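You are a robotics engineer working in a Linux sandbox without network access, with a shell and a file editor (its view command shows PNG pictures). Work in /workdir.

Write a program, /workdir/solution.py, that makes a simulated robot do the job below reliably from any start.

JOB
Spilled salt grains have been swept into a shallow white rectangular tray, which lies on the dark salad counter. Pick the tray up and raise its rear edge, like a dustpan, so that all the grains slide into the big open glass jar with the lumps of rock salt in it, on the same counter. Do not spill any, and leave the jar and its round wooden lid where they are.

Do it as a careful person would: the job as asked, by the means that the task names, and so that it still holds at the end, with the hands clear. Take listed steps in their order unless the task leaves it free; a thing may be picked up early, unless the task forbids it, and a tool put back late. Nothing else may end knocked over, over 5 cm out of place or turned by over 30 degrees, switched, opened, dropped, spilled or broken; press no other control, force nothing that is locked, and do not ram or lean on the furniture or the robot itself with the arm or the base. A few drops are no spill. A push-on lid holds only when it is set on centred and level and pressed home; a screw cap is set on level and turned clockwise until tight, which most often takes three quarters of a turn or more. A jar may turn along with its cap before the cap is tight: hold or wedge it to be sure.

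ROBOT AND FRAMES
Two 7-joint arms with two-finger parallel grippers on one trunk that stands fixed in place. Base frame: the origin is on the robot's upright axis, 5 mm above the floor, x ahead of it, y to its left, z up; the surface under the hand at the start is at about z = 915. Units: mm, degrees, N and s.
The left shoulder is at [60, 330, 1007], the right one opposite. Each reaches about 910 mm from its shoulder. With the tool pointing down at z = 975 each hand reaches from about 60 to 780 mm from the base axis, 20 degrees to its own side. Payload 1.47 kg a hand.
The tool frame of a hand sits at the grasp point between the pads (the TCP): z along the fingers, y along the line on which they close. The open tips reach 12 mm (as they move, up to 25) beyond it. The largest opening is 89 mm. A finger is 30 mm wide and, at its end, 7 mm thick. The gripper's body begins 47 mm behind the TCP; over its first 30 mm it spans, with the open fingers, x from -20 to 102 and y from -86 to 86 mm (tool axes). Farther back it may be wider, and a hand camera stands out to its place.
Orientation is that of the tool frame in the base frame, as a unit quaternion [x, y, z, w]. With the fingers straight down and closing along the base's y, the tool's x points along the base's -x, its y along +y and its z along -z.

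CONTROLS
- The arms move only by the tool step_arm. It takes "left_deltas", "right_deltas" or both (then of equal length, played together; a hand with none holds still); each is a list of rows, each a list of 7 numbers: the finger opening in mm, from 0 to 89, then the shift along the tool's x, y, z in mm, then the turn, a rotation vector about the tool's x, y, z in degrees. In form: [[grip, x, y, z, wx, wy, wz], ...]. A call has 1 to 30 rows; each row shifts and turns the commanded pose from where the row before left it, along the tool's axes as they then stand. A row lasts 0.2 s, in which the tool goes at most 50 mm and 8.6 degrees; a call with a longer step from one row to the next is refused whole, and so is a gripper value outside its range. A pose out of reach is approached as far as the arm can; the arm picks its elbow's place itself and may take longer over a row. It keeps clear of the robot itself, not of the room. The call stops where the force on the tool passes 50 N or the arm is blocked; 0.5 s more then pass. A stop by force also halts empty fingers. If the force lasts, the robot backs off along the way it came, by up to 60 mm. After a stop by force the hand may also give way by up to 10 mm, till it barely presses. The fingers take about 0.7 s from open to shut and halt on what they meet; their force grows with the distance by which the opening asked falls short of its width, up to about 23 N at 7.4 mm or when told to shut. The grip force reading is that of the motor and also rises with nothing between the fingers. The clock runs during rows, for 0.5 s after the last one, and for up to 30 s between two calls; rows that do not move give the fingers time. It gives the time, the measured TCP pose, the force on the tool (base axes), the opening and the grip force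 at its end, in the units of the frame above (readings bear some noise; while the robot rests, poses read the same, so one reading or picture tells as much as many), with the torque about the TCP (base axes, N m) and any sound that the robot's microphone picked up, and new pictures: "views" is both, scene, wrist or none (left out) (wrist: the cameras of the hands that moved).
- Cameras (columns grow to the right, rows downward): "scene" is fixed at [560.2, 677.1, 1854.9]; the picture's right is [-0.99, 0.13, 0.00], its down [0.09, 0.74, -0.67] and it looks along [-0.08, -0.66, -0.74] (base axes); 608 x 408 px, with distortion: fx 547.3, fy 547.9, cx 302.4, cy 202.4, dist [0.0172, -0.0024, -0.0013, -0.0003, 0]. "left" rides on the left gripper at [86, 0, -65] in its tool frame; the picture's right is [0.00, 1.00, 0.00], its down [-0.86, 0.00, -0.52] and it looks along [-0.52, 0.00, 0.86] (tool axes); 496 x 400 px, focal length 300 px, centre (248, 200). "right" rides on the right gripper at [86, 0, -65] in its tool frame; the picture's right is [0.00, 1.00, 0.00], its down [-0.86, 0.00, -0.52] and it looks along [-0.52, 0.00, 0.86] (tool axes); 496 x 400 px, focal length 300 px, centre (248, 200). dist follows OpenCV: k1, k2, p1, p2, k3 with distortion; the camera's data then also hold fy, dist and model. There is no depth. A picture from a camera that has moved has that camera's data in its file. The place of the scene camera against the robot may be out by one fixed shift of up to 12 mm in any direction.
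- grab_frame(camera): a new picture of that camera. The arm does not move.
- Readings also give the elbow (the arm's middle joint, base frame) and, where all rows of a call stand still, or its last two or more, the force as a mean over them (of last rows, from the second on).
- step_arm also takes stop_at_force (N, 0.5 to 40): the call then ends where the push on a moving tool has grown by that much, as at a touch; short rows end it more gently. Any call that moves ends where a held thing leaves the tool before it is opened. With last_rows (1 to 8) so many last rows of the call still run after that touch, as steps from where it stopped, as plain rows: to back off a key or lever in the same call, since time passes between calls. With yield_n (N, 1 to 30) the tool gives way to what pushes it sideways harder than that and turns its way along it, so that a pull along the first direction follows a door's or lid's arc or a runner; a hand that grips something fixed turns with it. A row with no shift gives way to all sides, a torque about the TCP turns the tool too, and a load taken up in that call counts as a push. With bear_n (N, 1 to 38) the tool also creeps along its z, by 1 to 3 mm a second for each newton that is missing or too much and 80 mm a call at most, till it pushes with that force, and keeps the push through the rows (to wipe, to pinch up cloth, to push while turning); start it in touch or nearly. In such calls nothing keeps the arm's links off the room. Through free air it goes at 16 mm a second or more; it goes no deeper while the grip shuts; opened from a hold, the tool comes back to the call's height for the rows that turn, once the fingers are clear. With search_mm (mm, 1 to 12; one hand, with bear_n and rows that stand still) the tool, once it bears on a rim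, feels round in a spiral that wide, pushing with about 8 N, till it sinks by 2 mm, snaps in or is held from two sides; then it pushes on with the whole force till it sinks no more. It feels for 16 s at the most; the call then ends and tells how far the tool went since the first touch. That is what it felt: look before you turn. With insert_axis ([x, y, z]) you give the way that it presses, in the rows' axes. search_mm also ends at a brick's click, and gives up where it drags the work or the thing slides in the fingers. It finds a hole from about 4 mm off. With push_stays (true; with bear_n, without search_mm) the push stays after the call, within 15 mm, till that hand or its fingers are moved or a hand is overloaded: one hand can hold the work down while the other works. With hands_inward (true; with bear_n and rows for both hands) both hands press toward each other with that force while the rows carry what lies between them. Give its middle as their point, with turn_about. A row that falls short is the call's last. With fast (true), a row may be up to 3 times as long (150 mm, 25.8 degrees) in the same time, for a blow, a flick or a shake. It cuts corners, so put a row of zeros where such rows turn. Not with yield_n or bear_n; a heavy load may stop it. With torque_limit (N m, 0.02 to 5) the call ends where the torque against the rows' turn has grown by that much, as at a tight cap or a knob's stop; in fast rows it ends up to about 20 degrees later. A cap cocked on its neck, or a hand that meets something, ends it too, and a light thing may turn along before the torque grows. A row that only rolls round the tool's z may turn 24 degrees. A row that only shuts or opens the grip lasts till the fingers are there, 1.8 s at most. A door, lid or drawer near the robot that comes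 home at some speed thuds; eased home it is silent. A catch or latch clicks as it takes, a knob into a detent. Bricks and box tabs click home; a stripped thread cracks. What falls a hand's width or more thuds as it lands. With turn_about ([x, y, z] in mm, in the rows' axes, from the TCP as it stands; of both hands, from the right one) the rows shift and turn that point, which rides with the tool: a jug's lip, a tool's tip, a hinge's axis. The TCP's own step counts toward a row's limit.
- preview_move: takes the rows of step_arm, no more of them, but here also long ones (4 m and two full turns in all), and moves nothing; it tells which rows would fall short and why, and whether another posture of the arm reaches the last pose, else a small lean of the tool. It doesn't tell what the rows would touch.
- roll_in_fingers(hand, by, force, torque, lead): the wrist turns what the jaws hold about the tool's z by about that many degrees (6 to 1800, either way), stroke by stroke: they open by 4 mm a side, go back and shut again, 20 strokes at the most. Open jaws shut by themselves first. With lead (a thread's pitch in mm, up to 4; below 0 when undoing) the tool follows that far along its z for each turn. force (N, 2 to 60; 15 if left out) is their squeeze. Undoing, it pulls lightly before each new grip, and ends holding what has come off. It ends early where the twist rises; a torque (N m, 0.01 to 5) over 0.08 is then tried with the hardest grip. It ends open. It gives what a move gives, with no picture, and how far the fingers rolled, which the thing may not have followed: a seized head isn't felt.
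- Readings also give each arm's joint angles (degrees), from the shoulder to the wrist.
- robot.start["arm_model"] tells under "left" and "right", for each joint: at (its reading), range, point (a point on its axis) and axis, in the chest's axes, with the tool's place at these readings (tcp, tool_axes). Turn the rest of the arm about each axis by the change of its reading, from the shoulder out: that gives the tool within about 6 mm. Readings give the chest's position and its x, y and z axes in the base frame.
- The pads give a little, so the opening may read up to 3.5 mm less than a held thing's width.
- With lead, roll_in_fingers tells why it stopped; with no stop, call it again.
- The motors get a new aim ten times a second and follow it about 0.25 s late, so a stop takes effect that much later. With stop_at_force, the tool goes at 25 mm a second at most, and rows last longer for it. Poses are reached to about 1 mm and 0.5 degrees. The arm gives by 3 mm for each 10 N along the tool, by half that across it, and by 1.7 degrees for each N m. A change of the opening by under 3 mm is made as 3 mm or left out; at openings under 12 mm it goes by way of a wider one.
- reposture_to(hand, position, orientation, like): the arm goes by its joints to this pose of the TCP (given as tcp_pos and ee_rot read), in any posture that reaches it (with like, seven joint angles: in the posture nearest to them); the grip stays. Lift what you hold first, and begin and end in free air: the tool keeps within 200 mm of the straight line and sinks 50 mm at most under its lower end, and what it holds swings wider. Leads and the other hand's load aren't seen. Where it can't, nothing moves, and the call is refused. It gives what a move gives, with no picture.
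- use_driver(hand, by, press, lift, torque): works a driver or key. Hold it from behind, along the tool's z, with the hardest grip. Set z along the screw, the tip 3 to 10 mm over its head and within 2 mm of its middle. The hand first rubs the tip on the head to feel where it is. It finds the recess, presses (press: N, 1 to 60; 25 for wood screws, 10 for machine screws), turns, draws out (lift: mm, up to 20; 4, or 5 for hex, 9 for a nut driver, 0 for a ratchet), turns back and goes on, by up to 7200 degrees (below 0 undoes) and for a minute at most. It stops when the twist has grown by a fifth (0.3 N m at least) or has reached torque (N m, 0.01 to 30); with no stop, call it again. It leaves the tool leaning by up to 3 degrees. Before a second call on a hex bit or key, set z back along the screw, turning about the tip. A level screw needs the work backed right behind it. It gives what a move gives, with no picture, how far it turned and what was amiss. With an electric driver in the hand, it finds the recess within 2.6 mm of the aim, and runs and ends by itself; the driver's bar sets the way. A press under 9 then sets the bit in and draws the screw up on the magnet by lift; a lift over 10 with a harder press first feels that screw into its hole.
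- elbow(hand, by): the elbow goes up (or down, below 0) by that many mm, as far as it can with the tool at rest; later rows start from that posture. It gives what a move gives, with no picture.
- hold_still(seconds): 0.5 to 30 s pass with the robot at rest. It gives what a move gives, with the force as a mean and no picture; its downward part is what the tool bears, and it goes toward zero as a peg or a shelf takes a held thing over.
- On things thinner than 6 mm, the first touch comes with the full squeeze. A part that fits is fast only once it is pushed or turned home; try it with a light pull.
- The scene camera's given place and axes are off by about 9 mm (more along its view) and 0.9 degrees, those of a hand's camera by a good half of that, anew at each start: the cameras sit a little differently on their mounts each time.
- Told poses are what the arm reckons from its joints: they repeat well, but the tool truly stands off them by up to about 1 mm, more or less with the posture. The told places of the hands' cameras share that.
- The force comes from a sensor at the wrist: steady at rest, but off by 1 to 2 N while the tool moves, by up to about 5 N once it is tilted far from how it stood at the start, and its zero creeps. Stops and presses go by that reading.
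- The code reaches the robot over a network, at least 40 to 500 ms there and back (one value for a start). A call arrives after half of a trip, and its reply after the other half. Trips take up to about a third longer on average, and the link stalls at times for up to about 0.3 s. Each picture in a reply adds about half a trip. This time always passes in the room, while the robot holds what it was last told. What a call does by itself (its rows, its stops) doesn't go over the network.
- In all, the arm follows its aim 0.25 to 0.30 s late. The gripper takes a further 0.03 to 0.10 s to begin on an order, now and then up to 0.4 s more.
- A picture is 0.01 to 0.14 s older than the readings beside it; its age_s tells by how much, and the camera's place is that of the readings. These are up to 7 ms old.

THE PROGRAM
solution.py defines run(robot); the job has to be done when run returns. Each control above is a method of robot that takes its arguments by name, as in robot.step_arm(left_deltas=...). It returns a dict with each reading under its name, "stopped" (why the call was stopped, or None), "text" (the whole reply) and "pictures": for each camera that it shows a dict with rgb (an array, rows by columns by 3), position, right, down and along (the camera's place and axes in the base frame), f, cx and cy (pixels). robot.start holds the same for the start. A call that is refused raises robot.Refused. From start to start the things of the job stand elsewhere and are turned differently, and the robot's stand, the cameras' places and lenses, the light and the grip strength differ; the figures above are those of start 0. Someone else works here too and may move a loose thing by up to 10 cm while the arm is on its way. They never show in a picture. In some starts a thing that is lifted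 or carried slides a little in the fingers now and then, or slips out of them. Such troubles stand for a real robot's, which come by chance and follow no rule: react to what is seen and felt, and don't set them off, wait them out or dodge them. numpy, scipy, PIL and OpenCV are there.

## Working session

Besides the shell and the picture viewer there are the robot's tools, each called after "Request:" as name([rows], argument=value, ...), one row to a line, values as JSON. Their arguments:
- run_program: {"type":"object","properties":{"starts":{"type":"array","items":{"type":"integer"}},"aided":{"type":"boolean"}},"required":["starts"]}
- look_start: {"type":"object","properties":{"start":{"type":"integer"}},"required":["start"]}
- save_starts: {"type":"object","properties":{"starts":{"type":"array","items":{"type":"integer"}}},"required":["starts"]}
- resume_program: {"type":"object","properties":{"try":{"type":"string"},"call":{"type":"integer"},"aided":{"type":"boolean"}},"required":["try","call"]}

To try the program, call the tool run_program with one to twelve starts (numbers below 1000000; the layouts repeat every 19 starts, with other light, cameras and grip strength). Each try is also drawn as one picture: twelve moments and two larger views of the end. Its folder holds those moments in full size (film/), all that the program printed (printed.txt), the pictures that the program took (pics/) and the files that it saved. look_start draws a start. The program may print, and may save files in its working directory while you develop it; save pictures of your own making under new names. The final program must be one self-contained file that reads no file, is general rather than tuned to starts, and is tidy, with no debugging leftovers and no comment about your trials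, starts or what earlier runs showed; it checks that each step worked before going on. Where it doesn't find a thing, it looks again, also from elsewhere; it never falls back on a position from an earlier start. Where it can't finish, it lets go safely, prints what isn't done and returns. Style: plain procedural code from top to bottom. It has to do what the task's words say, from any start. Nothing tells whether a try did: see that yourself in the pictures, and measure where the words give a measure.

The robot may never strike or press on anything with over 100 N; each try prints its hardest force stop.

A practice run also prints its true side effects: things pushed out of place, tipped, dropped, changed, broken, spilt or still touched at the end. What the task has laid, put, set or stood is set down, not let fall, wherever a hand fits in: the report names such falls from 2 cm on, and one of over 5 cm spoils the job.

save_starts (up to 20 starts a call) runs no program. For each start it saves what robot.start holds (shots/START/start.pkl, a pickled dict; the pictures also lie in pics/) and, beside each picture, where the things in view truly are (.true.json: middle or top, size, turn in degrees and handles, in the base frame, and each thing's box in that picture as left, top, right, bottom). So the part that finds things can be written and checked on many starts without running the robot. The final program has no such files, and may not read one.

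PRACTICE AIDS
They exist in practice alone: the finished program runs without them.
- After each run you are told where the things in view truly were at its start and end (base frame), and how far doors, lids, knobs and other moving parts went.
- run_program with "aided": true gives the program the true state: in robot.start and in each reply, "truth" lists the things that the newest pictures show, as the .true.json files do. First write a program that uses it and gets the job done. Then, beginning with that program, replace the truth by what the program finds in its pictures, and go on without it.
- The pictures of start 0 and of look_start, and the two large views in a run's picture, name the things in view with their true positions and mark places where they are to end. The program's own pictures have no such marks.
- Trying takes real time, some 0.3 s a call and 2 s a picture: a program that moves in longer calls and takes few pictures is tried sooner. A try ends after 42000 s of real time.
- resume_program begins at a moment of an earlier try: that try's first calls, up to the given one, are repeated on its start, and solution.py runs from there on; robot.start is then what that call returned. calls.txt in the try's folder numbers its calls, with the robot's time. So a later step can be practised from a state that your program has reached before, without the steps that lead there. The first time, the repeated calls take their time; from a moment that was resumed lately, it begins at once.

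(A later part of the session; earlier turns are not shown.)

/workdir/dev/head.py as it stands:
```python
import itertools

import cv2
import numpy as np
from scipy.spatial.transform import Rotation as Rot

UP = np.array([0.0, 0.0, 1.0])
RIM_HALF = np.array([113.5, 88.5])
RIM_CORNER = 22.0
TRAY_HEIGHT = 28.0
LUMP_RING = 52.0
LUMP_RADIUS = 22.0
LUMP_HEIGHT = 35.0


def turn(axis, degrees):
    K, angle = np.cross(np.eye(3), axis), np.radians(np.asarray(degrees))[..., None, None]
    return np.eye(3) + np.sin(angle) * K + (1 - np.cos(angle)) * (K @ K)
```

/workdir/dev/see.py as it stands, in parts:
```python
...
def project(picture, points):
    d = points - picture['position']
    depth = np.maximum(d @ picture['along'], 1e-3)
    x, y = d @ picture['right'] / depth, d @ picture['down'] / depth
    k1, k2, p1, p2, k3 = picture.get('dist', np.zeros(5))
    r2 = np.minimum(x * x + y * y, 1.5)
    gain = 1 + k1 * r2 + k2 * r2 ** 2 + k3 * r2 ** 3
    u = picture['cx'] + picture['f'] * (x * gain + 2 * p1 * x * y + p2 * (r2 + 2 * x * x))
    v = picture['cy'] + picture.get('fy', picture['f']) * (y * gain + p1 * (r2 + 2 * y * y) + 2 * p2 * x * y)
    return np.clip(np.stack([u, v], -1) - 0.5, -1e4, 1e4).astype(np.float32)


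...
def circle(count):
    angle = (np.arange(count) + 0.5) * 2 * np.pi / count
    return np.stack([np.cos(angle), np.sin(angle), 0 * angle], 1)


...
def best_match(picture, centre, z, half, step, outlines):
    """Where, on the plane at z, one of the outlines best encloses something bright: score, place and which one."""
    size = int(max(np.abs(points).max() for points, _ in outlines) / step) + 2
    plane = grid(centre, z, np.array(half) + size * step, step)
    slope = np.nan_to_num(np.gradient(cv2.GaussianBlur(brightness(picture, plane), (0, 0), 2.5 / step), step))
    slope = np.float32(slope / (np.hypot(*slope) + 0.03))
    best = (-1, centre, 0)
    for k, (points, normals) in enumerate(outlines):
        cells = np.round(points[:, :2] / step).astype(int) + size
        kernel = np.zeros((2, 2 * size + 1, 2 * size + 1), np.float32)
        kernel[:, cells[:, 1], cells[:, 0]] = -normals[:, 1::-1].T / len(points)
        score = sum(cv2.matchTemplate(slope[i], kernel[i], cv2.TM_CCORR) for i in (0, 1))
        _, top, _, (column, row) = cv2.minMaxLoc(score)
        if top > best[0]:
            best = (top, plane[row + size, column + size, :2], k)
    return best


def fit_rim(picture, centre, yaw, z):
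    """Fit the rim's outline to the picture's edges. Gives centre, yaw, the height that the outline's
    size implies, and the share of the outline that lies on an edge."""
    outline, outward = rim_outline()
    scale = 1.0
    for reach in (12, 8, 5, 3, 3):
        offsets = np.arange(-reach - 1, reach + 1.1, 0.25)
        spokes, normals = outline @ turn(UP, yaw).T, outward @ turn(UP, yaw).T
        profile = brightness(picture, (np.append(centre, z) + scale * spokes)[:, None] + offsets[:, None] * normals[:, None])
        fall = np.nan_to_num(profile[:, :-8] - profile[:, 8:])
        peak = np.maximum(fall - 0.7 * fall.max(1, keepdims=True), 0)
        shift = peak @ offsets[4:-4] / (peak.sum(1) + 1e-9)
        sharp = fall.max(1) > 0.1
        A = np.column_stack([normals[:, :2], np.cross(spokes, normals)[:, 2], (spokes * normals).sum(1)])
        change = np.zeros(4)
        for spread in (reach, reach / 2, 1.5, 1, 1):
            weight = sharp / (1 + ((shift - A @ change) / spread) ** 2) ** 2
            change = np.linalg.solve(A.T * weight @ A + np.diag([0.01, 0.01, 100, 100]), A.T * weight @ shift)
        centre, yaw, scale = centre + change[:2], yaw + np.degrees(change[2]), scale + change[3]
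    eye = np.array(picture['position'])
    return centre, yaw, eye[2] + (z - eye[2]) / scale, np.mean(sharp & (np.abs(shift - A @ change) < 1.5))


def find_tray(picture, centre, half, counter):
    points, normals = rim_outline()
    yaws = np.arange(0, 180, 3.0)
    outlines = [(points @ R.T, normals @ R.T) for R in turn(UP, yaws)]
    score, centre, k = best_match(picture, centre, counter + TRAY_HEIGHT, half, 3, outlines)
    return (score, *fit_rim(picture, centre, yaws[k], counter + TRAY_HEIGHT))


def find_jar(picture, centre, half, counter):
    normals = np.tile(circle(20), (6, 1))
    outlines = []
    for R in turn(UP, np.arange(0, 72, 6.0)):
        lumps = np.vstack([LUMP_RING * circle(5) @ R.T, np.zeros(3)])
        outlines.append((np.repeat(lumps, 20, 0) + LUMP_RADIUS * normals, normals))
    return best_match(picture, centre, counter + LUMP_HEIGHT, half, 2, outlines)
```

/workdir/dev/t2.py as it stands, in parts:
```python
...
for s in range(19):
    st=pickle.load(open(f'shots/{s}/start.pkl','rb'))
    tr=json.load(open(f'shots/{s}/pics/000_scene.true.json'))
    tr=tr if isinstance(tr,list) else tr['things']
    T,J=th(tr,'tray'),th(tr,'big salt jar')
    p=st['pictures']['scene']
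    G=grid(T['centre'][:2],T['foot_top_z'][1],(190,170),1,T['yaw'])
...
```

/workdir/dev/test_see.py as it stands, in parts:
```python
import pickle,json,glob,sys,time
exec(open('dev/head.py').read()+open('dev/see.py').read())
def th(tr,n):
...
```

View /workdir/dev/v.png

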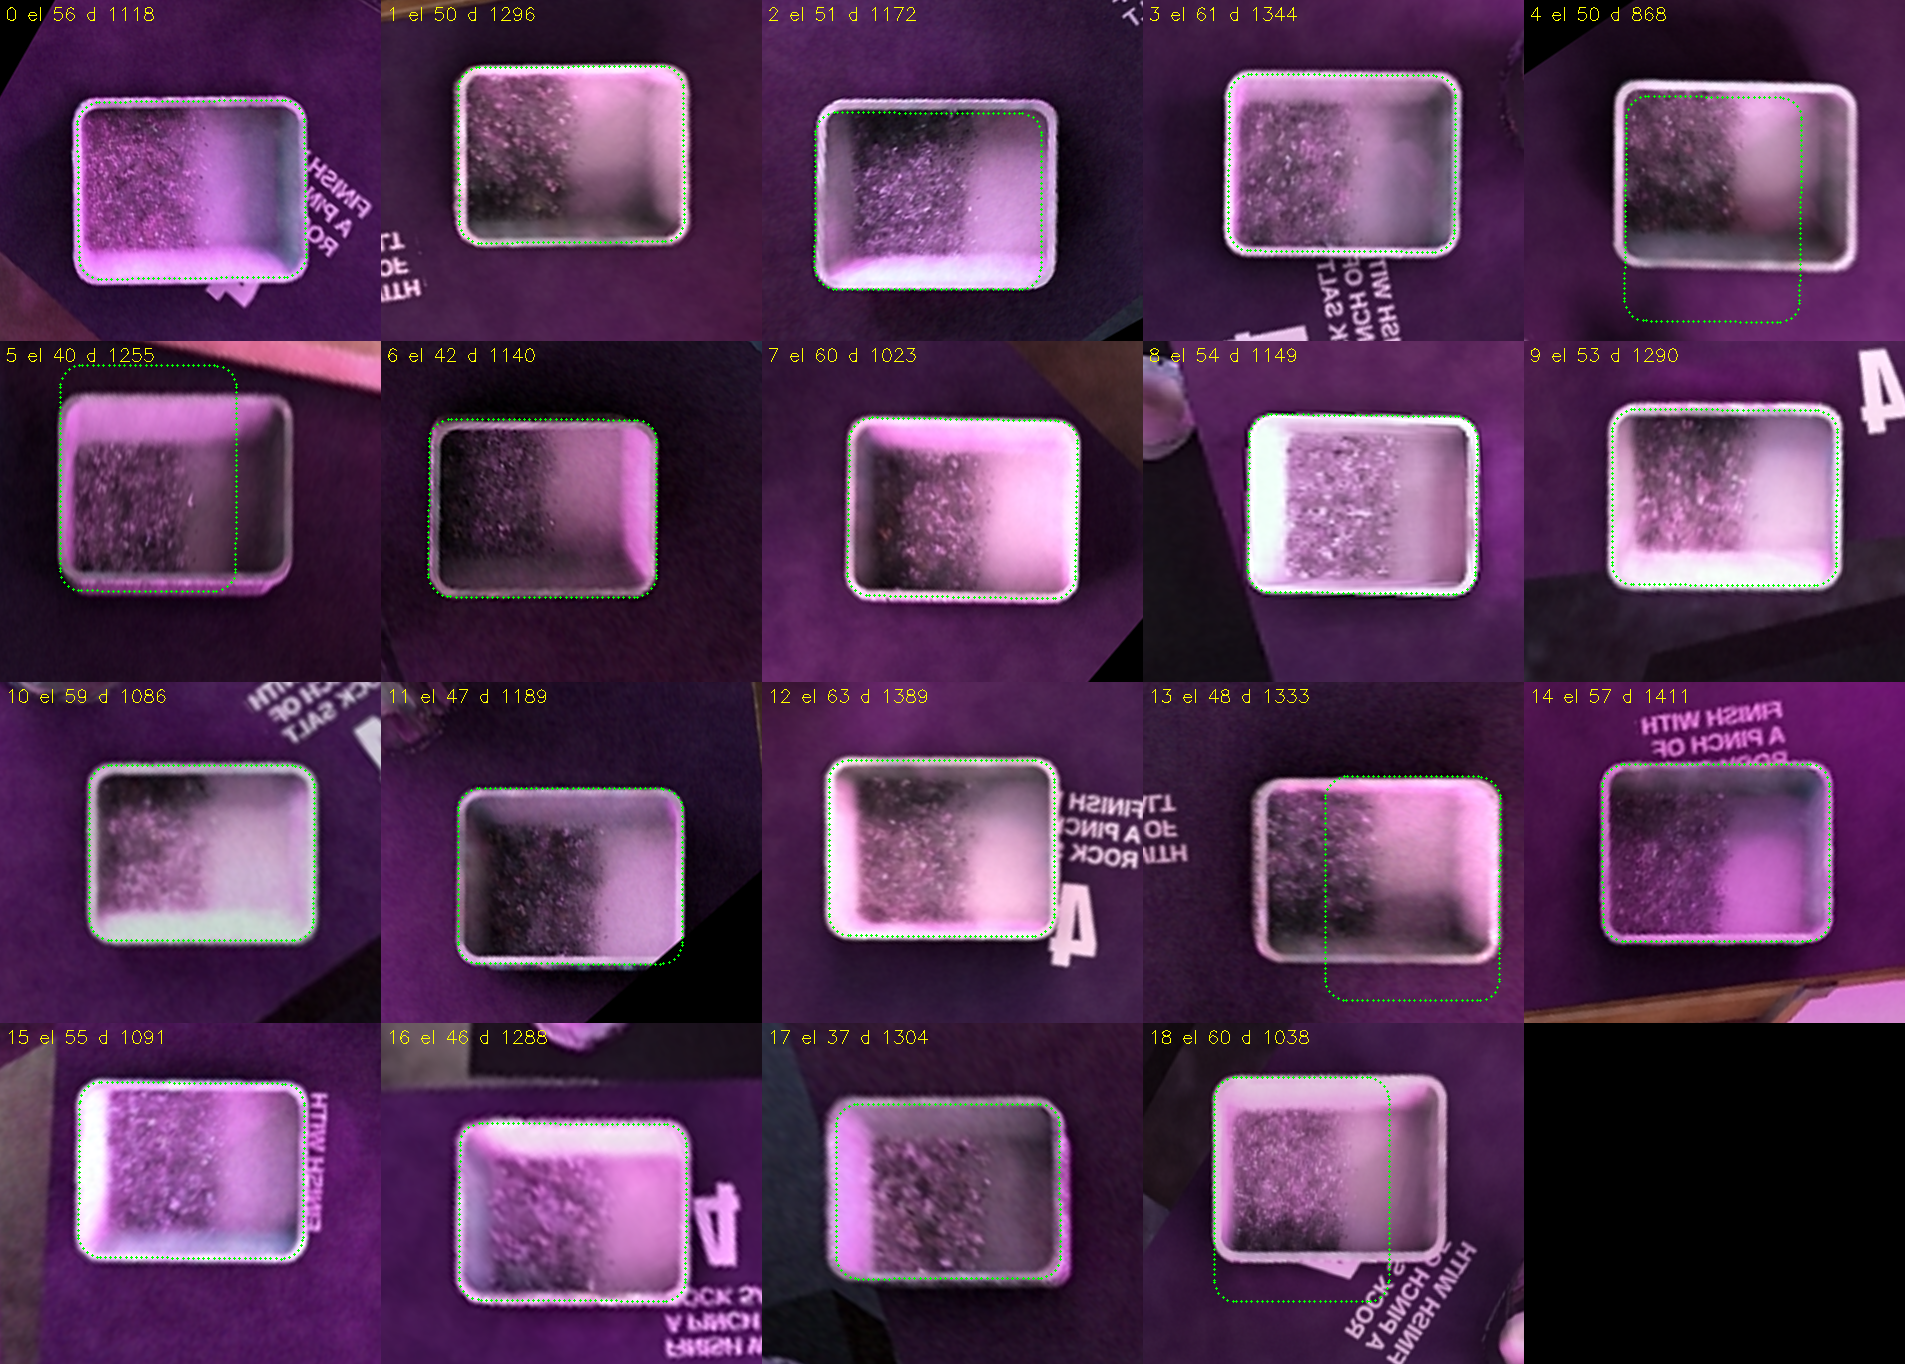

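```bash
cd /workdir && python3 - <<'E'
s=open('dev/see.py').read()
s=s.replace('''def fit_rim(picture, centre, yaw, z):''','''def fit_rim(picture, centre, yaw, scale, z):''').replace('''    scale = 1.0
    for reach in (12, 8, 5, 3, 3):''','''    for reach in (8, 5, 3, 3):''')
s=s.replace('''        fall = np.nan_to_num(profile[:, :-8] - profile[:, 8:])
''','''        inner, outer = np.exp(profile[:, :-8]), np.exp(profile[:, 8:])
        fall = np.nan_to_num(inner - outer)
''').replace("sharp = fall.max(1) > 0.1","sharp = (inner > 1.1 * outer).any(1)")
s=s.replace('''    yaws = np.arange(0, 180, 3.0)
    outlines = [(points @ R.T, normals @ R.T) for R in turn(UP, yaws)]
''','''    shapes = list(itertools.product(np.arange(0, 180, 3.0), (0.96, 1.0, 1.04, 1.08)))
    outlines = [(scale * points @ turn(UP, yaw).T, normals @ turn(UP, yaw).T) for yaw, scale in shapes]
''').replace("fit_rim(picture, centre, yaws[k], counter","fit_rim(picture, centre, *shapes[k], counter")
open('dev/see.py','w').write(s)
E
python3 dev/test_see.py
cat > dev/test_see2.py <<'E'
import pickle,json,glob,sys,time
exec(open('dev/head.py').read()+open('dev/see.py').read())
def th(tr,n):
    t=[t for t in tr if n in t['name']]; return t[0] if t else None
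for d in sorted(glob.glob('runs/008*')):
    P=pickle.load(open(d+'/pics.pkl','rb'))
    for tag,cam,p,tr,r in P:
        if cam!=P[0][1]: continue
        T,J=th(tr,'tray'),th(tr,'big salt jar')
        if tag in('tray','hover','end'):
            sc,c,yaw,z,share=find_tray(p,np.array(T['centre'][:2]),(150,150),T['foot_top_z'][0])
            print(d[-2:],tag,'tray %.2f share %.2f'%(sc,share),(c-T['centre'][:2]).round(1),'yaw %.1f'%((yaw-T['yaw']+90)%180-90),'z %.1f'%(z-T['foot_top_z'][1]))
        if tag in('jar','endjar'):
            sj,cj,k=find_jar(p,np.array(J['centre'][:2]),(150,150),J['foot_top_z'][0])
            print(d[-2:],tag,'jar %.2f'%sj,(cj-J['centre'][:2]).round())
E
python3 dev/test_see2.py
```

```text
0 tray 0.79 share 0.76 [ 15. -13.] yaw -0.6 z 42 | jar 0.48 [10. -8.] dist 337.0 t 0.5 0.1
1 tray 0.83 share 0.90 [11.  9.] yaw -0.3 z 17 | jar 0.34 [ 5. 17.] dist 463.0 t 0.5 0.1
2 tray 0.82 share 0.80 [11. 29.] yaw -0.1 z 56 | jar 0.46 [-1. 16.] dist 476.0 t 0.5 0.1
3 tray 0.84 share 0.97 [-11.   7.] yaw 0.5 z 42 | jar 0.43 [-24.   8.] dist 261.0 t 0.5 0.1
4 tray 0.83 share 0.85 [-25.  10.] yaw 1.2 z 35 | jar 0.40 [-56.  -6.] dist 298.0 t 0.5 0.1
5 tray 0.67 share 0.72 [17. 29.] yaw 0.2 z 25 | jar 0.41 [ 1. 32.] dist 424.0 t 0.5 0.1
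6 tray 0.84 share 0.95 [-18. -24.] yaw -0.0 z -7 | jar 0.40 [-24. -16.] dist 288.0 t 0.5 0.1
7 tray 0.82 share 0.91 [8. 8.] yaw 0.9 z 22 | jar 0.50 [ 7. -6.] dist 412.0 t 0.5 0.0
8 tray 0.81 share 0.97 [33.  0.] yaw 0.7 z 9 | jar 0.72 [24.  2.] dist 446.0 t 0.4 0.1
9 tray 0.80 share 0.74 [4. 9.] yaw 0.1 z 28 | jar 0.52 [10.  3.] dist 368.0 t 0.5 0.1
10 tray 0.81 share 0.99 [-13.  10.] yaw 0.1 z 9 | jar 0.64 [-17.  10.] dist 320.0 t 0.4 0.1
11 tray 0.70 share 0.89 [-8. 17.] yaw 0.2 z -3 | jar 0.34 [-13.   9.] dist 311.0 t 0.4 0.1
12 tray 0.78 share 0.91 [-2. 15.] yaw 0.1 z 30 | jar 0.52 [-9. 24.] dist 329.0 t 0.5 0.1
13 tray 0.80 share 0.78 [-27.  58.] yaw 0.2 z 39 | jar 0.41 [-44.  59.] dist 291.0 t 0.5 0.1
14 tray 0.79 share 0.93 [-0. -3.] yaw -0.2 z 22 | jar 0.52 [-8. -2.] dist 398.0 t 0.4 0.1
15 tray 0.79 share 0.97 [ -2. -17.] yaw 0.5 z 16 | jar 0.60 [  1. -13.] dist 319.0 t 0.5 0.1
16 tray 0.80 share 0.83 [18. -1.] yaw 0.4 z 25 | jar 0.63 [17. -2.] dist 547.0 t 0.5 0.1
17 tray 0.78 share 0.76 [-13. -19.] yaw 0.0 z 25 | jar 0.43 [ -3. -22.] dist 434.0 t 0.5 0.1
18 tray 0.73 share 0.72 [-20. -28.] yaw 0.0 z 23 | jar 0.63 [-10. -28.] dist 302.0 t 0.5 0.1
19 jar jar 0.65 [0. 0.]
19 tray tray 0.79 share 0.97 [1.6 1.2] yaw -0.4 z -1.0
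19 hover tray 0.56 share 0.73 [-2.3  1.6] yaw -0.8 z 0.1
19 end tray 0.57 share 0.72 [-2.5  2.1] yaw 0.1 z -0.0
19 endjar jar 0.65 [0. 0.]
20 jar jar 0.60 [ 4. -4.]
20 tray tray 0.81 share 1.00 [ 2.9 -6.3] yaw 0.0 z 3.0
20 hover tray 0.77 share 0.97 [ 0.2 -9.5] yaw 0.2 z -4.1
20 end tray 0.78 share 0.97 [ 0.3 -9.3] yaw 0.4 z -4.1
20 endjar jar 0.59 [ 4. -2.]
24 jar jar 0.61 [-2.  0.]
24 tray tray 0.80 share 1.00 [-0.9  1.2] yaw 0.3 z 5.6
24 hover tray 0.62 share 0.96 [-1.1  0.2] yaw 0.2 z 3.7
24 end tray 0.66 share 0.95 [-0.6  0.7] yaw -0.7 z 4.0
24 endjar jar 0.59 [-2.  0.]
28 jar jar 0.58 [ 2. -4.]
28 tray tray 0.78 share 1.00 [-0.5 -2.5] yaw 0.4 z 4.6
28 hover tray 0.66 share 0.97 [-5.5  0.9] yaw 0.5 z 1.5
28 end tray 0.66 share 0.95 [-4.7  0.4] yaw -0.2 z 2.2
28 endjar jar 0.60 [ 2. -4.]
34 jar jar 0.54 [16. -4.]
34 tray tray 0.82 share 0.99 [12.  -0.9] yaw 0.5 z 4.8
34 hover tray 0.55 share 0.79 [-8.  -9.4] yaw 0.5 z 2.4
34 end tray 0.58 share 0.84 [-7.9 -9.1] yaw 0.6 z 2.0
34 endjar jar 0.53 [18. -2.]
36 jar jar 0.46 [-2.  0.]
36 tray tray 0.76 share 1.00 [-2.7  0.2] yaw 0.2 z 6.5
36 hover tray 0.71 share 1.00 [-1.1  1.9] yaw 0.2 z 4.6
36 end tray 0.74 share 1.00 [-1.2  1.9] yaw -0.0 z 4.4
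36 endjar jar 0.46 [-2.  0.]
```

```bash
cd /workdir && python3 - <<'E'
s=open('dev/see.py').read()
i=s.index('def find_jar')
s=s[:i]+'''def lump_outline(ray, yaw):
    """The outline that the jar's lumps, five round a sixth, cast along the ray on a level plane."""
    lumps = np.vstack([LUMP_RING * circle(5) @ turn(UP, yaw).T, np.zeros(3)])
    ahead = (ray - ray[2] * UP) / np.hypot(*ray[:2])
    squash = np.eye(3) + (abs(ray[2]) - 1) * np.outer(ahead, ahead)
    normals = np.tile(circle(20), (6, 1))
    points = np.repeat(lumps @ squash, 20, 0) + LUMP_RADIUS * normals
    free = (np.linalg.norm(points[:, None] - lumps @ squash, axis=2) < LUMP_RADIUS + 3).sum(1) == 1
    normals = normals @ squash
    return points[free] @ np.linalg.inv(squash), (normals / np.linalg.norm(normals, axis=1)[:, None])[free]


def find_jar(picture, centre, half, counter):
    ray = np.append(centre, counter + LUMP_HEIGHT) - picture['position']
    outlines = [lump_outline(ray / np.linalg.norm(ray), yaw) for yaw in range(0, 72, 6)]
    return best_match(picture, centre, counter + LUMP_HEIGHT, half, 2, outlines)
'''
open('dev/see.py','w').write(s)
E
cat > dev/test_jar.py <<'E'
import pickle,json,glob,sys,time
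exec(open('dev/head.py').read()+open('dev/see.py').read().replace('2.5 / step',sys.argv[1]+' / step').replace('+ 0.03','+ '+sys.argv[3]))
LUMP_RADIUS=float(sys.argv[2])
def th(tr,n):
    t=[t for t in tr if n in t['name']]; return t[0] if t else None
def blank(p,c,z):
    p=dict(p); im=p['rgb'].copy()
    ray=np.append(c,z+35)-p['position']
    uv=project(p,np.append(c,z+35)); r=p['f']*80/np.linalg.norm(ray)
    m=np.zeros(im.shape[:2],np.uint8); cv2.circle(m,(int(uv[0]),int(uv[1])),int(r),255,-1)
    p['rgb']=cv2.inpaint(im,m,3,cv2.INPAINT_TELEA); return p
out=[]
for s in range(19):
    st=pickle.load(open(f'shots/{s}/start.pkl','rb'))
    tr=json.load(open(f'shots/{s}/pics/000_scene.true.json'))
    tr=tr if isinstance(tr,list) else tr['things']
    J=th(tr,'big salt jar'); p=st['pictures']['scene']
    sj,cj,k=find_jar(p,np.array([650,0.]),(400,480),915)
    s2=find_jar(blank(p,cj,915),np.array([650,0.]),(400,480),915)[0]
    out.append('%.2f/%.2f%s'%(sj,s2,'!' if np.linalg.norm(cj-J['centre'][:2])>80 else ''))
print('scene',*out)
for d in sorted(glob.glob('runs/008*')):
    P=pickle.load(open(d+'/pics.pkl','rb'))
    J=th(P[0][3],'big salt jar'); out=[]
    for tag,cam,p,tr,r in P:
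        kind='scene' if cam=='scene' else 'hand' if cam==P[0][1] else 'other'
        if tag in('jar','endjar') or (kind!='hand' and tag in ('over','lift')):
            sj,cj,k=find_jar(p,np.array(J['centre'][:2]),(150,150),J['foot_top_z'][0])
            s2=find_jar(blank(p,np.array(J['centre'][:2]) if kind!='scene' else cj,J['foot_top_z'][0]),np.array(J['centre'][:2]),(150,150),J['foot_top_z'][0])[0]
            out.append('%s:%s %.2f/%.2f %s'%(tag,kind,sj,s2,(cj-J['centre'][:2]).astype(int)))
    print(d[-2:],*out)
E
python3 dev/test_jar.py 2.5 22 0.03; python3 dev/test_jar.py 4 23 0.015;  python3 dev/test_jar.py 4 21 0.015
```

```text
scene 0.53/0.20 0.46/0.24 0.49/0.19 0.42/0.21 0.33/0.22 0.42/0.21 0.41/0.23 0.54/0.26 0.70/0.30 0.55/0.31 0.65/0.30 0.40/0.22 0.55/0.22 0.48/0.26 0.52/0.19 0.62/0.31 0.66/0.27 0.49/0.25 0.66/0.27
19 jar:hand 0.65/0.16 [0 0] jar:other 0.57/0.28 [-18  34] lift:scene 0.29/0.17 [-20  20] over:other 0.58/0.27 [-18  34] over:scene 0.49/0.16 [-20  22] endjar:hand 0.65/0.17 [0 0]
20 jar:hand 0.60/0.24 [ 4 -4] jar:other 0.40/0.24 [-54 -26] lift:scene 0.53/0.21 [ -8 -14] over:other 0.40/0.24 [-54 -26] over:scene 0.22/0.20 [  6 -16] endjar:hand 0.59/0.22 [ 4 -2]
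24 jar:hand 0.61/0.24 [-2  0] jar:other 0.52/0.22 [ 8 32] lift:scene 0.33/0.20 [  6 -12] over:other 0.54/0.23 [ 6 30] over:scene 0.52/0.20 [  6 -12] endjar:hand 0.59/0.24 [-2  0]
28 jar:hand 0.59/0.15 [ 2 -4] jar:other 0.44/0.18 [4 0] lift:scene 0.61/0.30 [12  0] over:other 0.44/0.19 [4 2] over:scene 0.61/0.30 [12  0] endjar:hand 0.62/0.16 [ 2 -4]
34 jar:hand 0.56/0.21 [14 -4] jar:other 0.32/0.19 [12  8] lift:scene 0.29/0.14 [10 -2] over:other 0.31/0.19 [12  8] over:scene 0.29/0.15 [10 -2] endjar:hand 0.54/0.20 [16 -2]
36 jar:hand 0.46/0.16 [-2  0] jar:other 0.30/0.19 [ 42 -40] lift:scene 0.57/0.27 [-6 -4] over:other 0.29/0.20 [ 46 -38] over:scene 0.57/0.27 [-6 -4] endjar:hand 0.46/0.16 [-2  0]
scene 0.65/0.28 0.56/0.32 0.58/0.25 0.55/0.29 0.42/0.32 0.55/0.25 0.54/0.30 0.66/0.33 0.78/0.38 0.66/0.39 0.76/0.42 0.54/0.30 0.67/0.27 0.63/0.28 0.64/0.24 0.73/0.39 0.71/0.34 0.63/0.35 0.77/0.33
19 jar:hand 0.77/0.21 [ 0 -2] jar:other 0.68/0.35 [-18  32] lift:scene 0.32/0.21 [  4 -30] over:other 0.69/0.36 [-18  32] over:scene 0.60/0.19 [-20  22] endjar:hand 0.75/0.21 [0 0]
20 jar:hand 0.74/0.30 [ 4 -4] jar:other 0.51/0.33 [ 4 -6] lift:scene 0.66/0.27 [ -8 -14] over:other 0.51/0.33 [ 4 -6] over:scene 0.25/0.26 [ -4 118] endjar:hand 0.69/0.28 [ 4 -4]
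24 jar:hand 0.73/0.29 [-2  0] jar:other 0.67/0.30 [ 8 30] lift:scene 0.42/0.26 [  6 -10] over:other 0.68/0.32 [ 8 30] over:scene 0.63/0.26 [  6 -12] endjar:hand 0.71/0.29 [-2  0]
28 jar:hand 0.71/0.19 [ 2 -4] jar:other 0.55/0.25 [2 4] lift:scene 0.69/0.40 [10  2] over:other 0.55/0.25 [4 2] over:scene 0.69/0.40 [10  2] endjar:hand 0.73/0.19 [ 2 -4]
34 jar:hand 0.67/0.28 [14 -2] jar:other 0.41/0.24 [10  8] lift:scene 0.30/0.18 [6 0] over:other 0.41/0.26 [10  8] over:scene 0.30/0.18 [ 8 -2] endjar:hand 0.67/0.27 [16 -2]
36 jar:hand 0.56/0.20 [0 0] jar:other 0.42/0.26 [ 42 -38] lift:scene 0.68/0.31 [-6 -6] over:other 0.40/0.27 [ 40 -38] over:scene 0.68/0.31 [-6 -6] endjar:hand 0.57/0.18 [0 0]
scene 0.62/0.26 0.58/0.29 0.59/0.23 0.53/0.28 0.45/0.28 0.55/0.26 0.52/0.29 0.66/0.30 0.81/0.38 0.65/0.39 0.76/0.40 0.54/0.29 0.65/0.25 0.56/0.26 0.63/0.22 0.73/0.38 0.74/0.34 0.57/0.35 0.74/0.32
19 jar:hand 0.77/0.22 [0 0] jar:other 0.66/0.33 [-20  30] lift:scene 0.36/0.20 [-24  16] over:other 0.67/0.33 [-20  30] over:scene 0.60/0.21 [-22  22] endjar:hand 0.75/0.22 [0 0]
20 jar:hand 0.73/0.32 [ 4 -4] jar:other 0.48/0.31 [ 4 -6] lift:scene 0.60/0.25 [ -8 -16] over:other 0.47/0.31 [ 4 -6] over:scene 0.26/0.22 [  4 -14] endjar:hand 0.68/0.30 [ 4 -4]
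24 jar:hand 0.72/0.30 [-2  0] jar:other 0.58/0.27 [ 8 32] lift:scene 0.39/0.28 [  4 -12] over:other 0.59/0.27 [ 8 34] over:scene 0.61/0.28 [  4 -12] endjar:hand 0.70/0.30 [-2  0]
28 jar:hand 0.69/0.19 [ 2 -4] jar:other 0.52/0.25 [6 0] lift:scene 0.73/0.39 [10  0] over:other 0.52/0.27 [6 0] over:scene 0.73/0.39 [10  0] endjar:hand 0.71/0.20 [ 2 -4]
34 jar:hand 0.65/0.30 [16 -2] jar:other 0.41/0.25 [16  8] lift:scene 0.30/0.17 [ 8 -4] over:other 0.41/0.27 [16  8] over:scene 0.30/0.19 [ 8 -4] endjar:hand 0.64/0.30 [16 -2]
36 jar:hand 0.56/0.22 [-2  0] jar:other 0.43/0.24 [ 44 -40] lift:scene 0.66/0.35 [-4 -6] over:other 0.42/0.25 [ 44 -40] over:scene 0.66/0.35 [-4 -6] endjar:hand 0.56/0.22 [-2  0]
```

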